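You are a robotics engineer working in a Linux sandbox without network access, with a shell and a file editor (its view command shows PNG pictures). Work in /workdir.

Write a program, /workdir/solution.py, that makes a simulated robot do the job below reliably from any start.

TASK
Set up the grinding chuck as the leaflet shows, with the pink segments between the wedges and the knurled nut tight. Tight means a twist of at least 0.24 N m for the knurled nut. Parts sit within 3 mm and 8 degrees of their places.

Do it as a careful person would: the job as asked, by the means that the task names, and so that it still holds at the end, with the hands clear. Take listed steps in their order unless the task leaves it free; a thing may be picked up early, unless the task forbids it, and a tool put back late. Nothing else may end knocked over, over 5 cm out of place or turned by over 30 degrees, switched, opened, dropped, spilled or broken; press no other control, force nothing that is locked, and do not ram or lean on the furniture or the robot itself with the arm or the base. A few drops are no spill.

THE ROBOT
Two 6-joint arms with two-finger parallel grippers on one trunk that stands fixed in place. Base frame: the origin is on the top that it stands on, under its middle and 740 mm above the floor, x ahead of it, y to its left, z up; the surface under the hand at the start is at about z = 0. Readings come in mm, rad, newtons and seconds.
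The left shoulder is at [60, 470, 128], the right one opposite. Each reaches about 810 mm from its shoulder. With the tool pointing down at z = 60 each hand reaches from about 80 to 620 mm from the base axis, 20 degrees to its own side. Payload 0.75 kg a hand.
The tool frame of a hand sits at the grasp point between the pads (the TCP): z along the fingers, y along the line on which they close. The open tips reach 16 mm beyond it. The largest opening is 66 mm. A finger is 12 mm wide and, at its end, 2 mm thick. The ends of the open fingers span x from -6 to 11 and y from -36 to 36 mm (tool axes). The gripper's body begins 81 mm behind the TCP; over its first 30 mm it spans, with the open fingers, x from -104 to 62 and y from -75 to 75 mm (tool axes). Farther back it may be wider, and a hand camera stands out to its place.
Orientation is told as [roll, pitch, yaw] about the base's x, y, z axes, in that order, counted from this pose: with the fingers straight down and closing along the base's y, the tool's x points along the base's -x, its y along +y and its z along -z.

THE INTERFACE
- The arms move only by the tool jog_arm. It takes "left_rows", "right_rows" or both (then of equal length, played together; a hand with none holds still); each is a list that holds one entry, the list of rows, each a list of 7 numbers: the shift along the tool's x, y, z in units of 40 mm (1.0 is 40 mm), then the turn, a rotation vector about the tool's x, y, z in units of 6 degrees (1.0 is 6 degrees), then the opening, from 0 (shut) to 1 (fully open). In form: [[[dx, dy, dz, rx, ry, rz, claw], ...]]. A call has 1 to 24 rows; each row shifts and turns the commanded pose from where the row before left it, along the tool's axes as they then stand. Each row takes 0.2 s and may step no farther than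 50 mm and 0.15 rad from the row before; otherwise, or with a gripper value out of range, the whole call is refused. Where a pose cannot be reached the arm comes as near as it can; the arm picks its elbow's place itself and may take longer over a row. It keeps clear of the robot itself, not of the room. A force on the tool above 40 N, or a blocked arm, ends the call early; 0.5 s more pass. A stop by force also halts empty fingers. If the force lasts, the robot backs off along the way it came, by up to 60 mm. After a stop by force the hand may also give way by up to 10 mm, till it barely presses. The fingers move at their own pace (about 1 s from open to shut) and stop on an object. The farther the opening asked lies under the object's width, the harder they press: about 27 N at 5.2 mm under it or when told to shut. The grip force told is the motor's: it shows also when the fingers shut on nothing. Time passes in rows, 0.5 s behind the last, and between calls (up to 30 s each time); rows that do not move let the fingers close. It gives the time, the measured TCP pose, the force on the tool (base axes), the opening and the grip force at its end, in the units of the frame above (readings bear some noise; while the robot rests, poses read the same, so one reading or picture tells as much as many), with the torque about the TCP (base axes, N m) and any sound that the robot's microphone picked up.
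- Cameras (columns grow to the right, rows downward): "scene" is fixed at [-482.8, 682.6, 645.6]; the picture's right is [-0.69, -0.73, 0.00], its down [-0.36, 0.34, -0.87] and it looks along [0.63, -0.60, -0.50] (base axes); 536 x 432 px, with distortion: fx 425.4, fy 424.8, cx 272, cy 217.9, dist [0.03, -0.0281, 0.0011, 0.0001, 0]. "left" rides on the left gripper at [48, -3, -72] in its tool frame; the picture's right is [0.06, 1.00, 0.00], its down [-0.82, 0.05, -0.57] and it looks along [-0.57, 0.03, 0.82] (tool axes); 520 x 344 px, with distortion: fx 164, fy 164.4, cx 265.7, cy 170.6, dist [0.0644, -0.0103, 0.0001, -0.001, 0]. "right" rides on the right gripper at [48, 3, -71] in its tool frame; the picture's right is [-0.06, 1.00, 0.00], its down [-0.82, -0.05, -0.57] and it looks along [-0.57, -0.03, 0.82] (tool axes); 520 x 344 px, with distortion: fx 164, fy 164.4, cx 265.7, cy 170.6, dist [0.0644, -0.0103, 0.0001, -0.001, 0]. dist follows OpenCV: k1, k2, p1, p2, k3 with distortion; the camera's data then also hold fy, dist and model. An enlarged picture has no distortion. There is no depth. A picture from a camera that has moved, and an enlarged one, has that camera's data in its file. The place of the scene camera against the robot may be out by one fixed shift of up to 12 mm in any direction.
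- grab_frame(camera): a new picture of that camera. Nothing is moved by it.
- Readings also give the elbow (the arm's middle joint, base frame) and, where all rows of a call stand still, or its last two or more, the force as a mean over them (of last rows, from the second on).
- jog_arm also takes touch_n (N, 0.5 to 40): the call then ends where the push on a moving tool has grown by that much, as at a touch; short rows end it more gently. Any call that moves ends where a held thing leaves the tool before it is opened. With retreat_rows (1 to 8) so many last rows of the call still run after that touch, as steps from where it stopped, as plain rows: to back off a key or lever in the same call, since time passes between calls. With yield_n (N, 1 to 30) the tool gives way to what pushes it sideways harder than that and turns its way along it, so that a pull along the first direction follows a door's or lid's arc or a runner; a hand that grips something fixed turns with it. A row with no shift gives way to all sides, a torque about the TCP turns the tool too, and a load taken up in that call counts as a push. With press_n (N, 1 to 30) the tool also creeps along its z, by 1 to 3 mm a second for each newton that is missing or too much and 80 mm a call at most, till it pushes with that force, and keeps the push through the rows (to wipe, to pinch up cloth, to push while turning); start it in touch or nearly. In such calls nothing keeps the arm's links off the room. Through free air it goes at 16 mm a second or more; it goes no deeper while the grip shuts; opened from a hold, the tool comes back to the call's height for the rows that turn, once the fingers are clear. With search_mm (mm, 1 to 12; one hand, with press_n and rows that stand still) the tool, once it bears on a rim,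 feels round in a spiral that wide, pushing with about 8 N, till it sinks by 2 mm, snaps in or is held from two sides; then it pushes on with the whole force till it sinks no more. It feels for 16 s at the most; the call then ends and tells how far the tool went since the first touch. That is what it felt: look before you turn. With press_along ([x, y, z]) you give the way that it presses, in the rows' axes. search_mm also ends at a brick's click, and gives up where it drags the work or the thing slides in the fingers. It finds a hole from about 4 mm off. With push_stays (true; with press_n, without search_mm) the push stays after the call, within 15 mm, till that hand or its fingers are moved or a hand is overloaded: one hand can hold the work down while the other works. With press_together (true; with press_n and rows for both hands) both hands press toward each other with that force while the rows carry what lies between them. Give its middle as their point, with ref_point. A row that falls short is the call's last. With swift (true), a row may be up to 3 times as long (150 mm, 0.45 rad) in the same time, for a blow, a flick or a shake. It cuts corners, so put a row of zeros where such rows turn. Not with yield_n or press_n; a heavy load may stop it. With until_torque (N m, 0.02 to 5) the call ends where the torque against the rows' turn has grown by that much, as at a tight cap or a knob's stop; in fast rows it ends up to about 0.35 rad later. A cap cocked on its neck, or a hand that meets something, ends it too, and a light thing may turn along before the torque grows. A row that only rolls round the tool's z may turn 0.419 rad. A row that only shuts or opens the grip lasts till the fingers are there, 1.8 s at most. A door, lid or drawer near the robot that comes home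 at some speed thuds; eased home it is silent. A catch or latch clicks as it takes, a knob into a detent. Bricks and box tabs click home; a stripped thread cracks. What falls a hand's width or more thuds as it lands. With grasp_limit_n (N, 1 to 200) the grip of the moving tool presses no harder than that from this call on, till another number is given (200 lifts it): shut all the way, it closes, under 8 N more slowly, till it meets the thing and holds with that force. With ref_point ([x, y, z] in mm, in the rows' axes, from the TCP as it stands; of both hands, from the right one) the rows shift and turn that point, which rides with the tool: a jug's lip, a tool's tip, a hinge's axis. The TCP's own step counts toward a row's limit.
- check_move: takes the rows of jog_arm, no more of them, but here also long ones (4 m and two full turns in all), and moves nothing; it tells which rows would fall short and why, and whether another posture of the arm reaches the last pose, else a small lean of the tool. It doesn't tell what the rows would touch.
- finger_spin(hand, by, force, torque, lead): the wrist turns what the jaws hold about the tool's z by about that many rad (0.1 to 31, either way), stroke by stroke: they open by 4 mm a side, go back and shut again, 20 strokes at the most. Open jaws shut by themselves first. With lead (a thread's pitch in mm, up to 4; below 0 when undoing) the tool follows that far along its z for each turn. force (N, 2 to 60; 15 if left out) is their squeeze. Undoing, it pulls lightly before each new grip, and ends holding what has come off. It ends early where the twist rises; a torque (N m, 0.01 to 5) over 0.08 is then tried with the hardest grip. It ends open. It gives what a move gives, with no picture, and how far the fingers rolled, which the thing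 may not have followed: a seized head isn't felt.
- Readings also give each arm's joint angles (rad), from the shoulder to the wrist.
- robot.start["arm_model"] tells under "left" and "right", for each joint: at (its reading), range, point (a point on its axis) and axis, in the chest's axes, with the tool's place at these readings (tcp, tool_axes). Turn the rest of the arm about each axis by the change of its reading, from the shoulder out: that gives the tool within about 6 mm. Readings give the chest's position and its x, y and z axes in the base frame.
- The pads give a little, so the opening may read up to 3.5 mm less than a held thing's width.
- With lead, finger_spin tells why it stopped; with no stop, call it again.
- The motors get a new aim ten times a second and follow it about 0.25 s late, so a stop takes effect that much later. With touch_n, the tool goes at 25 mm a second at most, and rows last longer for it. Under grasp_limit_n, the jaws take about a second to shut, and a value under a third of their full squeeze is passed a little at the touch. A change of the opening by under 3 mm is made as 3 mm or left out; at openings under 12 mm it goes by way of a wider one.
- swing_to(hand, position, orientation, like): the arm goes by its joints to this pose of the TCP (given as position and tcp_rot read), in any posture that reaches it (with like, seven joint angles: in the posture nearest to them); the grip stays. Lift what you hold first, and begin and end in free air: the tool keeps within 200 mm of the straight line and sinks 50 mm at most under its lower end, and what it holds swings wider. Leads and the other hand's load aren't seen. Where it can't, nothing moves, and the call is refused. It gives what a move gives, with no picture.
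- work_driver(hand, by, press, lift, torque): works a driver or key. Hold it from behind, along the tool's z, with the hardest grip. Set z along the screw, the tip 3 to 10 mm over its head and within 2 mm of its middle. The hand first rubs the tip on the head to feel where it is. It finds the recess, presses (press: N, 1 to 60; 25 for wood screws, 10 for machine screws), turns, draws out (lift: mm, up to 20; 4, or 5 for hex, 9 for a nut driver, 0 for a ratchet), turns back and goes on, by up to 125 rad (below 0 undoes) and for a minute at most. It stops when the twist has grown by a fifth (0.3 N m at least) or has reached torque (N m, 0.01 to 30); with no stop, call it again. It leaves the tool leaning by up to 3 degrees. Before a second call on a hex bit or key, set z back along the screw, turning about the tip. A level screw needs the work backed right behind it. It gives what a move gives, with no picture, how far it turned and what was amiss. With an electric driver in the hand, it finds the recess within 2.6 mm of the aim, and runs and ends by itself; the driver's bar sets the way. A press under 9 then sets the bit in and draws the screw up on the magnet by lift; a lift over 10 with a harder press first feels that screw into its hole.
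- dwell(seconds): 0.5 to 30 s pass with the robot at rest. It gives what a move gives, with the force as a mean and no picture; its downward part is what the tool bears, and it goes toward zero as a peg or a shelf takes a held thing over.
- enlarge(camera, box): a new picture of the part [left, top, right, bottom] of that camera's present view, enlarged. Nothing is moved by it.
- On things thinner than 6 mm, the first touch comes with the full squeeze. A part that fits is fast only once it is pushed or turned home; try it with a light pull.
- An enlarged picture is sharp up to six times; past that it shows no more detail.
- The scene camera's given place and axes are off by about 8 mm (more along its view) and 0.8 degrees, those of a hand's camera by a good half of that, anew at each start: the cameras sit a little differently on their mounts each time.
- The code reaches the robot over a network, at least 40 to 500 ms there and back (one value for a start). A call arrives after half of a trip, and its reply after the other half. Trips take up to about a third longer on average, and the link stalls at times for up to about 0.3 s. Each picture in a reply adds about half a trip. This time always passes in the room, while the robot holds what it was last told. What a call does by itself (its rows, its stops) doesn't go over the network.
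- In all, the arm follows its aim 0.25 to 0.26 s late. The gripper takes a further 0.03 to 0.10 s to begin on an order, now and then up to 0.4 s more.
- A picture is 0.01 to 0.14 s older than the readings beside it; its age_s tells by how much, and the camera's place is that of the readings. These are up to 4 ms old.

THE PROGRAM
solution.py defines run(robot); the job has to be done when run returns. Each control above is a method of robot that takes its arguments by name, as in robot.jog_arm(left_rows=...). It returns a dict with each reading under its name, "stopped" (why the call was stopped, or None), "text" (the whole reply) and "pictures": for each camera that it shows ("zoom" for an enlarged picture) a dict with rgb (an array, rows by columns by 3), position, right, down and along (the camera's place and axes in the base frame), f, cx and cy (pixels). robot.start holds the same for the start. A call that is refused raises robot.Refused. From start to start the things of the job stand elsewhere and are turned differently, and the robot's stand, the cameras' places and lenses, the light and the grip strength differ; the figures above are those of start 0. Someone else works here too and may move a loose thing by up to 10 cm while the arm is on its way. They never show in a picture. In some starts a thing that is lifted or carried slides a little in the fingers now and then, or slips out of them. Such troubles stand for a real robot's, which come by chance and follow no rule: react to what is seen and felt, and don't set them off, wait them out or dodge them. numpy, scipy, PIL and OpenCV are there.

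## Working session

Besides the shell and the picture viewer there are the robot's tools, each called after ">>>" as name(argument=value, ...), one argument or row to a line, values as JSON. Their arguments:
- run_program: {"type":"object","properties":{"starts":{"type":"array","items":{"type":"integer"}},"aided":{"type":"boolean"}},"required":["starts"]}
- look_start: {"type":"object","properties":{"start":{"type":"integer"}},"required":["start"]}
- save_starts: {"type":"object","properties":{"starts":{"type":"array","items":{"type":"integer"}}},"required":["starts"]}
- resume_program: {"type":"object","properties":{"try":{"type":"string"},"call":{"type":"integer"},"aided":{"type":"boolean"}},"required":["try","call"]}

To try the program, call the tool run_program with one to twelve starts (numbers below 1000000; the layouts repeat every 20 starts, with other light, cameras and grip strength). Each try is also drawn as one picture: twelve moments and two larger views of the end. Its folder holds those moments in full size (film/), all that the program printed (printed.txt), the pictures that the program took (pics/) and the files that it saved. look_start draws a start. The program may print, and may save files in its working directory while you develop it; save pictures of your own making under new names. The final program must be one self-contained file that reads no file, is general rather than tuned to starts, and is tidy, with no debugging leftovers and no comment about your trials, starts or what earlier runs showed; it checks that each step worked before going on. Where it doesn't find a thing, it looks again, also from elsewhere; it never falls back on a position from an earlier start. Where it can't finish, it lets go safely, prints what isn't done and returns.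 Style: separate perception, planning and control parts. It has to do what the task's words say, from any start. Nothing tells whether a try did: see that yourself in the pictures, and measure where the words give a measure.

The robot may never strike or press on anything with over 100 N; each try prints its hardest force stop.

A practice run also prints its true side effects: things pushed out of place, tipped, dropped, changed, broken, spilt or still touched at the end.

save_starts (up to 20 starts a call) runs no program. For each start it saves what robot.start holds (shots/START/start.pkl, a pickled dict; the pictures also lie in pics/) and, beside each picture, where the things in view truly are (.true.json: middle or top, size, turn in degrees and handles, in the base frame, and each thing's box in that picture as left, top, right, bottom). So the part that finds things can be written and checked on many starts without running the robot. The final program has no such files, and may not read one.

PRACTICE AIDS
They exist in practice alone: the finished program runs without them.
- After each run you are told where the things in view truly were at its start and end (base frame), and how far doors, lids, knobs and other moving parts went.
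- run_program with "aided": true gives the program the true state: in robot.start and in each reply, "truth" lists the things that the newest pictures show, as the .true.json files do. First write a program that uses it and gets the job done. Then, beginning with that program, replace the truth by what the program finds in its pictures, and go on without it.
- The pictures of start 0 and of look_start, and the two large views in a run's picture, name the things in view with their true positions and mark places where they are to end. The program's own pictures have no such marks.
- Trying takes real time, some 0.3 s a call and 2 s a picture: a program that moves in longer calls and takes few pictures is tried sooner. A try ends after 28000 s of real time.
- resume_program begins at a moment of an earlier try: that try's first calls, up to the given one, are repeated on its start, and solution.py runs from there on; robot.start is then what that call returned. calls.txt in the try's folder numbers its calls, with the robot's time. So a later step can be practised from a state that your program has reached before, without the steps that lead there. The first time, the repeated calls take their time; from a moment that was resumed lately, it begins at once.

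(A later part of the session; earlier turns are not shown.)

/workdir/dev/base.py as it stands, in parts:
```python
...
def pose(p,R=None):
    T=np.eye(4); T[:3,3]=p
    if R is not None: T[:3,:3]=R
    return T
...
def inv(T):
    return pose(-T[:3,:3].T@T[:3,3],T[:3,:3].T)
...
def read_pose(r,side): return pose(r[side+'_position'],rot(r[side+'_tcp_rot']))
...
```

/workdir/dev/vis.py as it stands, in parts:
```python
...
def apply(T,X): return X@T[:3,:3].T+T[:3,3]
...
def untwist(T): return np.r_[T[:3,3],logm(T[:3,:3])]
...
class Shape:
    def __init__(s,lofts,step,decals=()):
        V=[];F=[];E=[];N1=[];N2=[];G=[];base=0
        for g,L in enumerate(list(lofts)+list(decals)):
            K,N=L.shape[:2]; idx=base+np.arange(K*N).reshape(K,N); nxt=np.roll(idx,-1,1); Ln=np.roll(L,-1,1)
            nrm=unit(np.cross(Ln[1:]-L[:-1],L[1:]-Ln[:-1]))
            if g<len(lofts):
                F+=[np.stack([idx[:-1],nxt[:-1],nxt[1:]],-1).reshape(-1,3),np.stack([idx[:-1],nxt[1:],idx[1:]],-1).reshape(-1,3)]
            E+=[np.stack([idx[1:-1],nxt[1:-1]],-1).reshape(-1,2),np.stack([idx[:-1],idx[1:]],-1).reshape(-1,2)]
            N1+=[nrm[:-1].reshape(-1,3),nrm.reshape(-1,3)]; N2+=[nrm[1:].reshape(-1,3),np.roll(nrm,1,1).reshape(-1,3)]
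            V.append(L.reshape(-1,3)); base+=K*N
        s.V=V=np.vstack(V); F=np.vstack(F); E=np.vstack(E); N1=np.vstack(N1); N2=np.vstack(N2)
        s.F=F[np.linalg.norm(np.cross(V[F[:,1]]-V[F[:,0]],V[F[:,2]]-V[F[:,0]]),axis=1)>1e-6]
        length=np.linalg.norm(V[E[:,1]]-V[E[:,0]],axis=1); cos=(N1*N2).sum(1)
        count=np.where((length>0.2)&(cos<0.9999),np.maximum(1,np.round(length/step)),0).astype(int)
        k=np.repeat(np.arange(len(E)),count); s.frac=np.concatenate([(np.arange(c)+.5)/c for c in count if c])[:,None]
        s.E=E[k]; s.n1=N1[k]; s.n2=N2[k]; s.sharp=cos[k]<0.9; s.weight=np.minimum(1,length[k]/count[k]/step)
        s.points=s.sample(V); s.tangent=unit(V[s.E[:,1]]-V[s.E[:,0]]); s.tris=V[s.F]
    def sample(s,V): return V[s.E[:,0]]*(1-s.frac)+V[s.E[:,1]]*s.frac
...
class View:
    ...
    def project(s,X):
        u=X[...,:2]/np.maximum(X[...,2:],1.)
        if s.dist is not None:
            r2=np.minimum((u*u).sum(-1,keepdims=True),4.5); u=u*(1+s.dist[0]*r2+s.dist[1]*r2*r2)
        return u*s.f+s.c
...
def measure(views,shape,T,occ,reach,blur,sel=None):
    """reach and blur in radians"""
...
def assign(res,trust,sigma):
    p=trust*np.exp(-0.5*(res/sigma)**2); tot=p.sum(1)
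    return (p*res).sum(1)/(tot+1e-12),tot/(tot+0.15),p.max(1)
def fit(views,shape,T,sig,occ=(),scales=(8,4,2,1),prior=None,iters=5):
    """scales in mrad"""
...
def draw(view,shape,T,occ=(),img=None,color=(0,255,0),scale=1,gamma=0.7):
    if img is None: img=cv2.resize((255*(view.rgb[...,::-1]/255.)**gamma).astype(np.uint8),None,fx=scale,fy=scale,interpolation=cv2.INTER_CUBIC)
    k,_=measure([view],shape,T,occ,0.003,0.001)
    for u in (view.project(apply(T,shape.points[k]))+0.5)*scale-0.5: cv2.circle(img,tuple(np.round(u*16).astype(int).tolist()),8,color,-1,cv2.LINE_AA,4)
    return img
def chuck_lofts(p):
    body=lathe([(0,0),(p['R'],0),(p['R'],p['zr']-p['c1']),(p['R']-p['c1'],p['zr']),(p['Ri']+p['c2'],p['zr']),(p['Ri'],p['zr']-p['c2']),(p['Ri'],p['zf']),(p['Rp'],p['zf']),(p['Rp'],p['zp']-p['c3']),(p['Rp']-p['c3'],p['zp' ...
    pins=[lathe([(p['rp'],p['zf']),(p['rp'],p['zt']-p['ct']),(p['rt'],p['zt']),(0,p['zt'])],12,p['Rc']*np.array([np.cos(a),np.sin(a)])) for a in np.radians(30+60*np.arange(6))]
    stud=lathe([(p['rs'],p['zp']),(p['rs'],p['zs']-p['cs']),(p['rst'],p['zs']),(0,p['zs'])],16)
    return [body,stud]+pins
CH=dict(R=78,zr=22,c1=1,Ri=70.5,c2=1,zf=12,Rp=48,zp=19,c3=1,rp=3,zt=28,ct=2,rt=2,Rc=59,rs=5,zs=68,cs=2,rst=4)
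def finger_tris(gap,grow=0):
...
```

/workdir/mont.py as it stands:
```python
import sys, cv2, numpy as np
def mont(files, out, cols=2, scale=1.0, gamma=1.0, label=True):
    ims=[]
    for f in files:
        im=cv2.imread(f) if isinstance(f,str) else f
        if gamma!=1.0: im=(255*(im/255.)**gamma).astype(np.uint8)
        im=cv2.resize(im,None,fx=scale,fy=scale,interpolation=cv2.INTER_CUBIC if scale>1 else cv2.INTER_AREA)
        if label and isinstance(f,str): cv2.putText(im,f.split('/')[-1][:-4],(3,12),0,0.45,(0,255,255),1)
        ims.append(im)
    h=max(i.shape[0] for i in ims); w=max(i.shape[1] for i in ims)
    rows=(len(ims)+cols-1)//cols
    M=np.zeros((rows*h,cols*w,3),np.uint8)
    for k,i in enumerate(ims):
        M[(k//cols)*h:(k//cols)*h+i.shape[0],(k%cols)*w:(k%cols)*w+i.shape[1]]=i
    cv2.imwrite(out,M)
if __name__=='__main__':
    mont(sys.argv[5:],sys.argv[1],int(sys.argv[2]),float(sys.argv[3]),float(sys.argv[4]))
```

View /workdir/v/a.png

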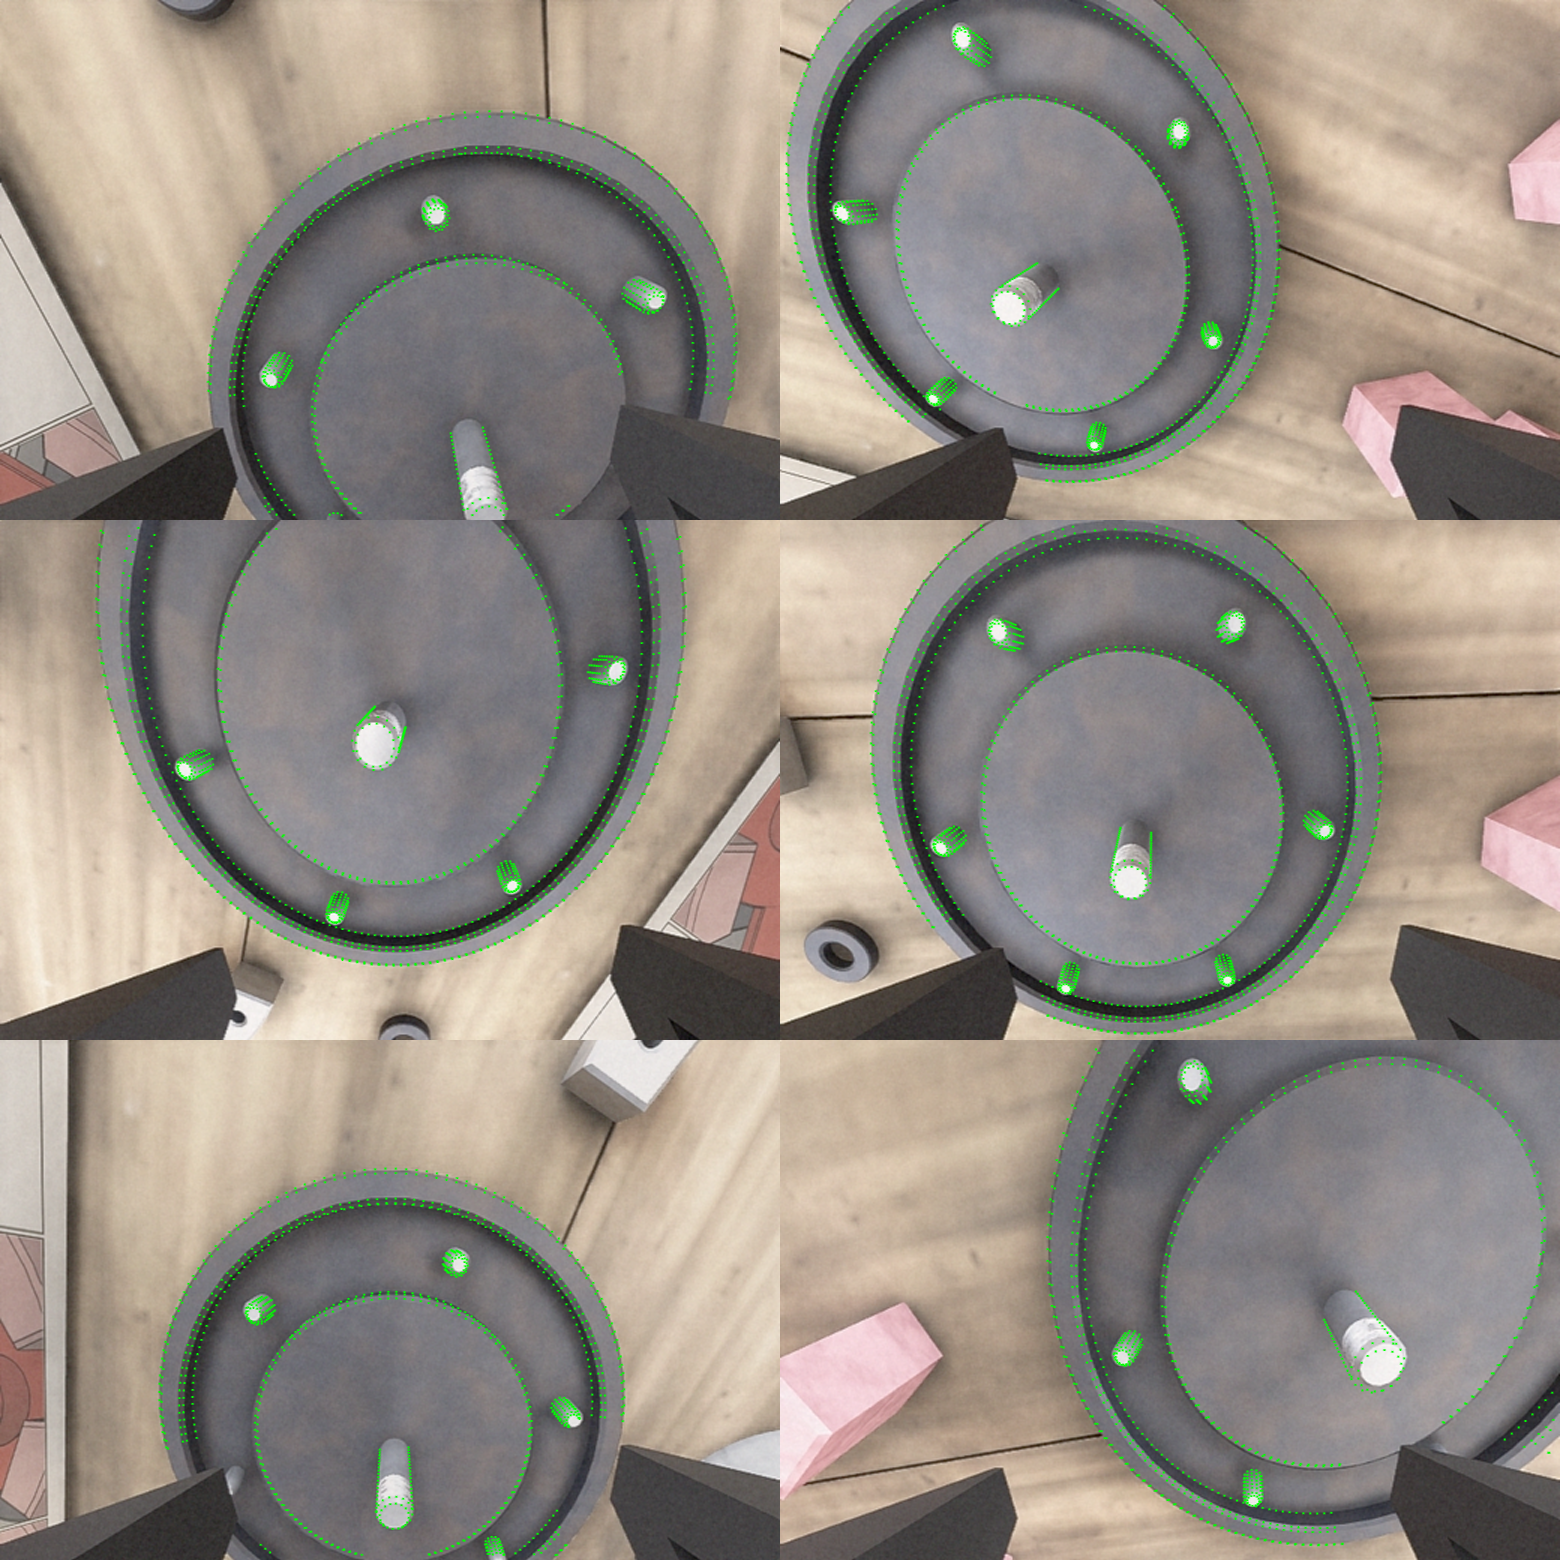

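```bash
cd /workdir; sed -i 's/s.sharp=cos\[k\]<0.9;/s.sharp=cos[k]<0.85;/' dev/vis.py; cat > dev/ba.py <<'EOF'
from vis import *
def verts(lofts):
    if isinstance(lofts,tuple): lofts=list(lofts[0])+list(lofts[1])
    return np.vstack([L.reshape(-1,3) for L in lofts])
def mk(lofts,step):
    return Shape(lofts[0],step,lofts[1]) if isinstance(lofts,tuple) else Shape(lofts,step)
def bundle(build,p,free,data,step,rounds,sig=(20,20,20,5,5,5),verbose=True):
    p=dict(p)
    for sc in rounds:
        S=mk(build(p),step); D=[]
        for k in free:
            q=dict(p); q[k]+=0.01; D.append((S.sample(verts(build(q)))-S.points)/0.01)
        D=np.array(D); m=len(free); HH=np.eye(m)*0.5; bb=np.zeros(m); scs=[]
        for d in data:
            d['T'],s,n,_=fit(d['views'],S,d['T'],d.get('sig',sig),d['occ'],(sc*1.5,sc),prior=d.get('prior')); T=d['T']; scs.append(s); d['score']=s
            k,obs=measure(d['views'],S,T,d['occ'],3.5*sc*1e-3,0.35*sc*1e-3)
            sg=d.get('sig',sig)
            H=np.zeros((6+m,6+m)); H[:6,:6]=np.diag(1/np.r_[sg[:3],np.radians(sg[3:])]**2); b=np.zeros(6+m)
            b[:6]=H[:6,:6]@untwist(inv(T)@d.get('prior',T))
            for v,kk,n,pos,trust,w in obs:
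                Xo=S.points[kk]; X=apply(T,Xo); dd=(v.project(X)*n).sum(1)
                g=np.stack([((v.project(X+0.01*T[:3,j])*n).sum(1)-dd)/0.01 for j in range(3)],1)
                J=np.c_[g,np.cross(Xo,g),np.einsum('mnk,nk->nm',D[:,kk],g)]
                sigma=max(0.7,sc*1e-3*v.f[0]); r,conf,best=assign(pos-dd[:,None],trust,sigma)
                W=conf*w/(2*sigma)**2; H+=(J*W[:,None]).T@J; b+=J.T@(W*r)
            A=np.linalg.solve(H[:6,:6],np.c_[H[:6,6:],b[:6]])
            HH+=H[6:,6:]-H[6:,:6]@A[:,:-1]; bb+=b[6:]-H[6:,:6]@A[:,-1]
        dx=np.linalg.solve(HH,bb)
        for k,x in zip(free,dx): p[k]=float(p[k]+1.3*x)
        if verbose: print(sc,round(np.mean(scs),3),{k:round(p[k],2) for k in free})
    print('sd',dict(zip(free,np.sqrt(np.diag(np.linalg.inv(HH))).round(2).tolist())))
    return p
EOF
cat > dev/t2.py <<'EOF'
import sys,time; sys.path[:0]=['/workdir/dev','/workdir']
from ba import *
from mont import mont
np.set_printoptions(precision=2,suppress=True,linewidth=200)
S=Shape(chuck_lofts(CH),2.5); W=pose([165,0,0]); data=[]
L=pickle.load(open('runs/005_start0/log.pkl','rb'))
P=[e for e in L if e['kind']=='pics' and e['tag'].startswith('chuck')]
sets=[(sum([e['pics'] for e in P[i:i+8]],[]),P[i]) for i in range(0,len(P),8)]
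L=pickle.load(open('runs/004_start0/log.pkl','rb'))
sets+=[(e['pics'],e) for e in L if e['kind']=='pics' and e['tag']=='cal'][::5]
for pics,e in sets:
    vs=[View(p) for p in pics]; T0=inv(vs[0].read)@pose([0,0,10])@W
    tool=inv(vs[0].read)@read_pose(e['r'],e['side']); occ=apply(tool,finger_tris(66,3))
    T,sc,n,H=fit(vs[:1],S,T0,[20,20,20,5,5,5],occ,(60,40,25,15))
    z=[v for v in vs if v.dist is None]
    T,sc,n,H=fit(z,S,T,[20,20,20,5,5,5],occ,(12,8,5,3,2),prior=T0); print(round(sc,2),end=' ')
    data.append(dict(views=z,T=T,occ=occ))
p=bundle(chuck_lofts,CH,[k for k in CH if k not in('R',)],data,1.5,[5,5,4,4,3,3,2,2,2,1.5,1.5,1,1,1,1])
print([round(d['score'],2) for d in data])
S=Shape(chuck_lofts(p),1.5)
mont([draw(data[i]['views'][k],S,data[i]['T'],data[i]['occ'],scale=1.5) for i,k in[(0,2),(0,6),(1,10),(3,5)]],'v/a.png',2)
EOF
python3 dev/t2.py
```

```text
0.55 0.54 0.53 0.51 0.46 0.49 0.52 0.5 0.48 0.46 0.44 0.48 0.51 0.21 0.37 0.51 0.47 0.47 0.52 0.54 5 0.694 {'zr': 22.61, 'c1': 0.08, 'Ri': 70.82, 'c2': 1.21, 'zf': 12.79, 'Rp': 48.31, 'zp': 20.45, 'c3': 0.62, 'rp': 2.88, 'zt': 28.57, 'ct': 1.64, 'rt': 2.32, 'Rc': 59.87, 'rs': 4.85, 'zs': 68.7, 'cs': 2.8, 'rst': 4.22}
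5 0.766 {'zr': 22.78, 'c1': 0.01, 'Ri': 70.77, 'c2': 1.35, 'zf': 13.08, 'Rp': 48.24, 'zp': 21.21, 'c3': 0.37, 'rp': 2.8, 'zt': 28.43, 'ct': 1.71, 'rt': 2.39, 'Rc': 60.1, 'rs': 4.8, 'zs': 68.61, 'cs': 3.2, 'rst': 4.26}
4 0.758 {'zr': 22.96, 'c1': 0.03, 'Ri': 70.73, 'c2': 1.49, 'zf': 13.23, 'Rp': 48.22, 'zp': 21.41, 'c3': 0.27, 'rp': 2.83, 'zt': 28.28, 'ct': 2.01, 'rt': 2.39, 'Rc': 60.2, 'rs': 4.8, 'zs': 68.39, 'cs': 3.43, 'rst': 4.28}
4 0.762 {'zr': 23.0, 'c1': 0.03, 'Ri': 70.72, 'c2': 1.5, 'zf': 13.26, 'Rp': 48.21, 'zp': 21.44, 'c3': 0.2, 'rp': 2.84, 'zt': 28.19, 'ct': 2.12, 'rt': 2.41, 'Rc': 60.23, 'rs': 4.8, 'zs': 68.06, 'cs': 3.27, 'rst': 4.32}
3 0.727 {'zr': 23.04, 'c1': 0.05, 'Ri': 70.71, 'c2': 1.52, 'zf': 13.28, 'Rp': 48.21, 'zp': 21.32, 'c3': 0.15, 'rp': 2.88, 'zt': 28.2, 'ct': 2.44, 'rt': 2.41, 'Rc': 60.23, 'rs': 4.82, 'zs': 68.03, 'cs': 3.23, 'rst': 4.34}
3 0.728 {'zr': 23.08, 'c1': 0.05, 'Ri': 70.7, 'c2': 1.52, 'zf': 13.32, 'Rp': 48.22, 'zp': 21.27, 'c3': 0.11, 'rp': 2.9, 'zt': 28.24, 'ct': 2.54, 'rt': 2.41, 'Rc': 60.22, 'rs': 4.83, 'zs': 68.01, 'cs': 3.2, 'rst': 4.36}
2 0.668 {'zr': 22.97, 'c1': 0.07, 'Ri': 70.68, 'c2': 1.51, 'zf': 13.21, 'Rp': 48.23, 'zp': 21.06, 'c3': 0.08, 'rp': 2.94, 'zt': 28.22, 'ct': 2.68, 'rt': 2.4, 'Rc': 60.18, 'rs': 4.82, 'zs': 67.92, 'cs': 2.95, 'rst': 4.37}
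2 0.672 {'zr': 22.96, 'c1': 0.08, 'Ri': 70.67, 'c2': 1.51, 'zf': 13.2, 'Rp': 48.27, 'zp': 20.99, 'c3': 0.06, 'rp': 2.97, 'zt': 28.27, 'ct': 2.67, 'rt': 2.38, 'Rc': 60.14, 'rs': 4.83, 'zs': 67.93, 'cs': 2.66, 'rst': 4.36}
2 0.675 {'zr': 22.97, 'c1': 0.08, 'Ri': 70.67, 'c2': 1.51, 'zf': 13.22, 'Rp': 48.31, 'zp': 20.99, 'c3': 0.05, 'rp': 2.99, 'zt': 28.35, 'ct': 2.53, 'rt': 2.35, 'Rc': 60.12, 'rs': 4.83, 'zs': 67.97, 'cs': 2.38, 'rst': 4.34}
1.5 0.667 {'zr': 22.83, 'c1': 0.1, 'Ri': 70.66, 'c2': 1.5, 'zf': 13.08, 'Rp': 48.35, 'zp': 20.86, 'c3': 0.04, 'rp': 3.01, 'zt': 28.23, 'ct': 2.39, 'rt': 2.32, 'Rc': 60.08, 'rs': 4.84, 'zs': 67.8, 'cs': 2.21, 'rst': 4.32}
1.5 0.674 {'zr': 22.81, 'c1': 0.1, 'Ri': 70.65, 'c2': 1.5, 'zf': 13.05, 'Rp': 48.39, 'zp': 20.83, 'c3': 0.03, 'rp': 3.02, 'zt': 28.21, 'ct': 2.2, 'rt': 2.29, 'Rc': 60.05, 'rs': 4.85, 'zs': 67.74, 'cs': 1.78, 'rst': 4.26}
1 0.659 {'zr': 22.71, 'c1': 0.11, 'Ri': 70.65, 'c2': 1.5, 'zf': 12.94, 'Rp': 48.41, 'zp': 20.74, 'c3': 0.03, 'rp': 3.04, 'zt': 28.12, 'ct': 2.01, 'rt': 2.26, 'Rc': 60.03, 'rs': 4.87, 'zs': 67.62, 'cs': 1.77, 'rst': 4.21}
1 0.661 {'zr': 22.71, 'c1': 0.11, 'Ri': 70.65, 'c2': 1.5, 'zf': 12.94, 'Rp': 48.42, 'zp': 20.75, 'c3': 0.03, 'rp': 3.04, 'zt': 28.12, 'ct': 1.86, 'rt': 2.25, 'Rc': 60.01, 'rs': 4.88, 'zs': 67.62, 'cs': 1.64, 'rst': 4.15}
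1 0.661 {'zr': 22.72, 'c1': 0.11, 'Ri': 70.64, 'c2': 1.5, 'zf': 12.95, 'Rp': 48.44, 'zp': 20.77, 'c3': 0.03, 'rp': 3.05, 'zt': 28.12, 'ct': 1.82, 'rt': 2.24, 'Rc': 60.01, 'rs': 4.88, 'zs': 67.62, 'cs': 1.6, 'rst': 4.11}
1 0.662 {'zr': 22.72, 'c1': 0.11, 'Ri': 70.64, 'c2': 1.5, 'zf': 12.95, 'Rp': 48.44, 'zp': 20.79, 'c3': 0.02, 'rp': 3.05, 'zt': 28.11, 'ct': 1.81, 'rt': 2.24, 'Rc': 60.01, 'rs': 4.88, 'zs': 67.62, 'cs': 1.58, 'rst': 4.1}
sd {'zr': 0.06, 'c1': 0.01, 'Ri': 0.01, 'c2': 0.01, 'zf': 0.06, 'Rp': 0.01, 'zp': 0.06, 'c3': 0.02, 'rp': 0.02, 'zt': 0.07, 'ct': 0.16, 'rt': 0.02, 'Rc': 0.02, 'rs': 0.02, 'zs': 0.08, 'cs': 0.23, 'rst': 0.03}
[np.float64(0.56), np.float64(0.58), np.float64(0.51), np.float64(0.57), np.float64(0.74), np.float64(0.63), np.float64(0.71), np.float64(0.69), np.float64(0.75), np.float64(0.68), np.float64(0.71), np.float64(0.75), np.float64(0.71), np.float64(0.32), np.float64(0.74), np.float64(0.63), np.float64(0.73), np.float64(0.75), np.float64(0.76), np.float64(0.73)]
```

View /workdir/v/a.png

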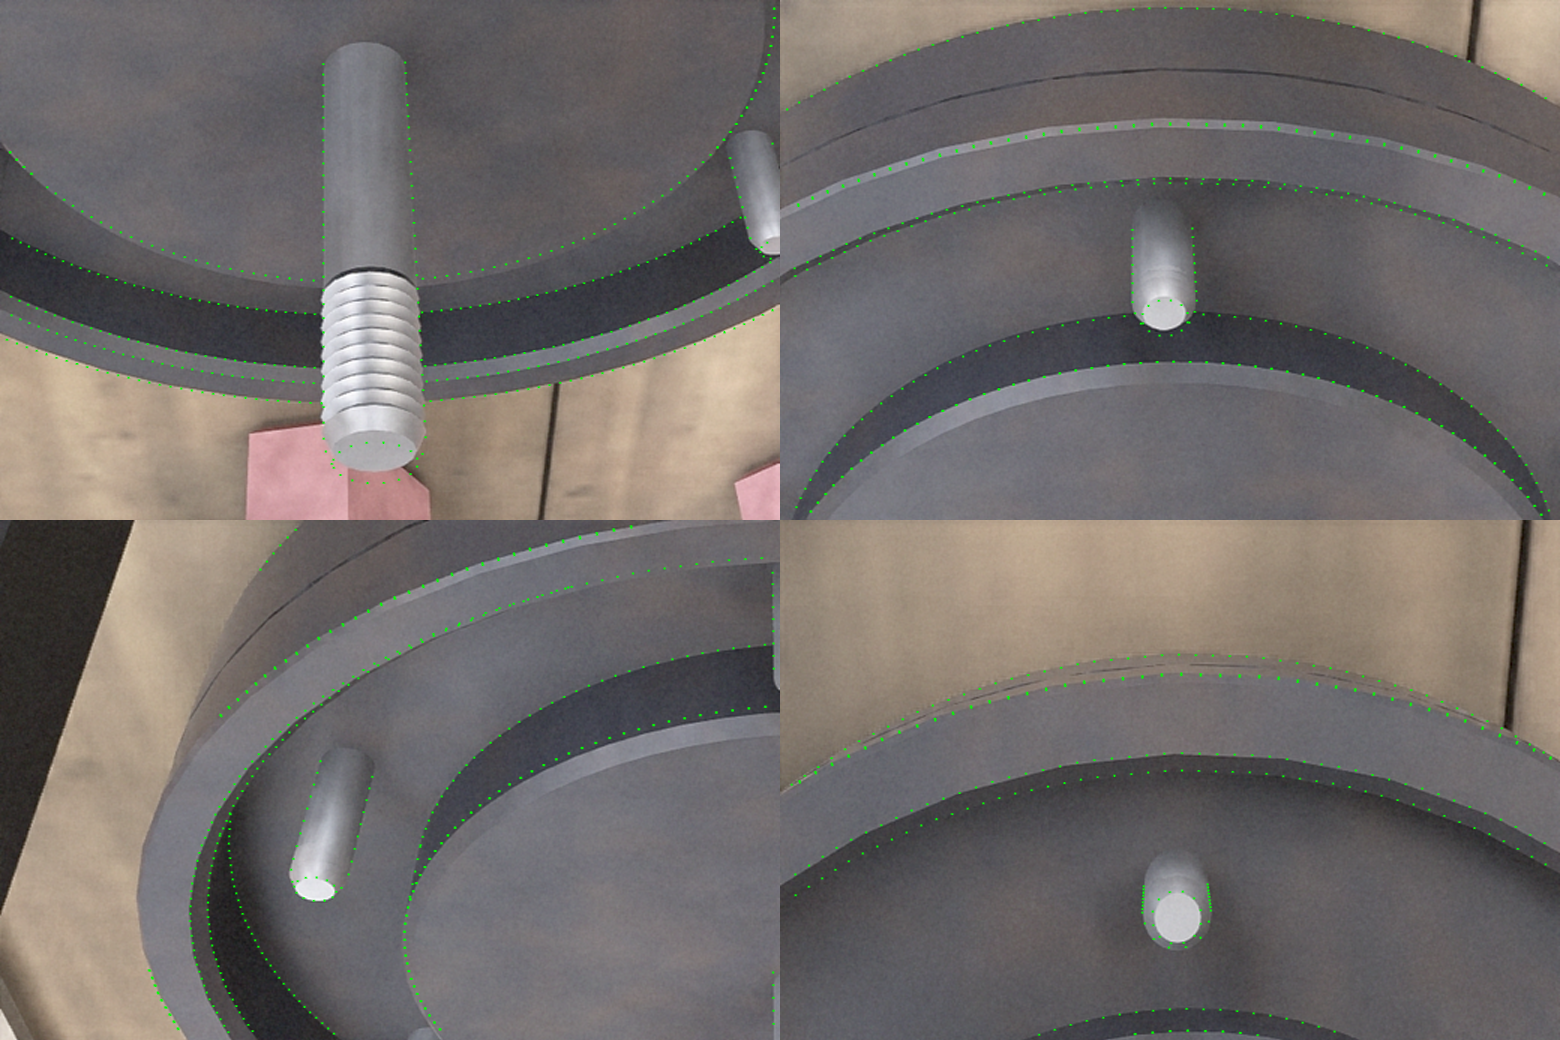

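```bash
cd /workdir; sed -i 's/(0,p\[.zp.\])\],60)/(0,p["zp"])],48)/' dev/vis.py; python3 - <<'EOF'
import re
s=open('dev/t2.py').read()
s=s.replace("S=Shape(chuck_lofts(CH),2.5)","CH.update(zr=23,c1=0.8,Ri=70.7,c2=1.5,zf=13,Rp=48.5,zp=22,c3=1.5,rp=3,zt=28,ct=2,rt=2.2,Rc=60,rs=4.95,zs=68,cs=2,rst=3.9)\nS=Shape(chuck_lofts(CH),2.5)")
s=s.replace("p=bundle(chuck_lofts,CH,[k for k in CH if k not in('R',)],data,1.5,[5,5,4,4,3,3,2,2,2,1.5,1.5,1,1,1,1])","data=[d for i,d in enumerate(data) if i!=13]\np=bundle(chuck_lofts,CH,[k for k in CH if k not in('R','c1','c2','c3','ct','cs','rst','rt')],data,1.5,[3,3,2,2,2,1.5,1.5])\np=bundle(chuck_lofts,p,[k for k in CH if k not in('R',)],data[:7],1.5,[1,1,1,1,.7,.7,.7,.7])")
open('dev/t2.py','w').write(s)
EOF
python3 dev/t2.py | cut -c1-260 | sed -n '6,7p;14,20p'
```

```text
1.5 0.702 {'zr': 22.76, 'Ri': 70.34, 'zf': 12.89, 'Rp': 48.42, 'zp': 22.68, 'rp': 3.03, 'zt': 27.79, 'Rc': 59.86, 'rs': 4.9, 'zs': 67.16}
1.5 0.704 {'zr': 22.75, 'Ri': 70.34, 'zf': 12.88, 'Rp': 48.43, 'zp': 22.67, 'rp': 3.03, 'zt': 27.79, 'Rc': 59.86, 'rs': 4.9, 'zs': 67.16}
0.7 0.655 {'zr': 23.03, 'c1': 0.58, 'Ri': 70.54, 'c2': 1.52, 'zf': 13.14, 'Rp': 48.57, 'zp': 23.07, 'c3': 1.53, 'rp': 3.07, 'zt': 28.09, 'ct': 1.6, 'rt': 2.16, 'Rc': 59.97, 'rs': 4.88, 'zs': 67.53, 'cs': 1.87, 'rst': 4.09}
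0.7 0.655 {'zr': 23.03, 'c1': 0.58, 'Ri': 70.54, 'c2': 1.52, 'zf': 13.14, 'Rp': 48.57, 'zp': 23.07, 'c3': 1.53, 'rp': 3.07, 'zt': 28.09, 'ct': 1.6, 'rt': 2.16, 'Rc': 59.97, 'rs': 4.88, 'zs': 67.53, 'cs': 1.88, 'rst': 4.09}
0.7 0.655 {'zr': 23.03, 'c1': 0.58, 'Ri': 70.54, 'c2': 1.52, 'zf': 13.14, 'Rp': 48.57, 'zp': 23.07, 'c3': 1.53, 'rp': 3.07, 'zt': 28.09, 'ct': 1.59, 'rt': 2.16, 'Rc': 59.97, 'rs': 4.88, 'zs': 67.53, 'cs': 1.89, 'rst': 4.09}
sd {'zr': 0.04, 'c1': 0.01, 'Ri': 0.01, 'c2': 0.01, 'zf': 0.04, 'Rp': 0.01, 'zp': 0.04, 'c3': 0.01, 'rp': 0.02, 'zt': 0.05, 'ct': 0.14, 'rt': 0.03, 'Rc': 0.02, 'rs': 0.02, 'zs': 0.06, 'cs': 0.34, 'rst': 0.04}
[np.float64(0.59), np.float64(0.72), np.float64(0.52), np.float64(0.61), np.float64(0.71), np.float64(0.69), np.float64(0.75), np.float64(0.71), np.float64(0.68), np.float64(0.7), np.float64(0.71), np.float64(0.73), np.float64(0.75), np.float64(0.72), np.float
```

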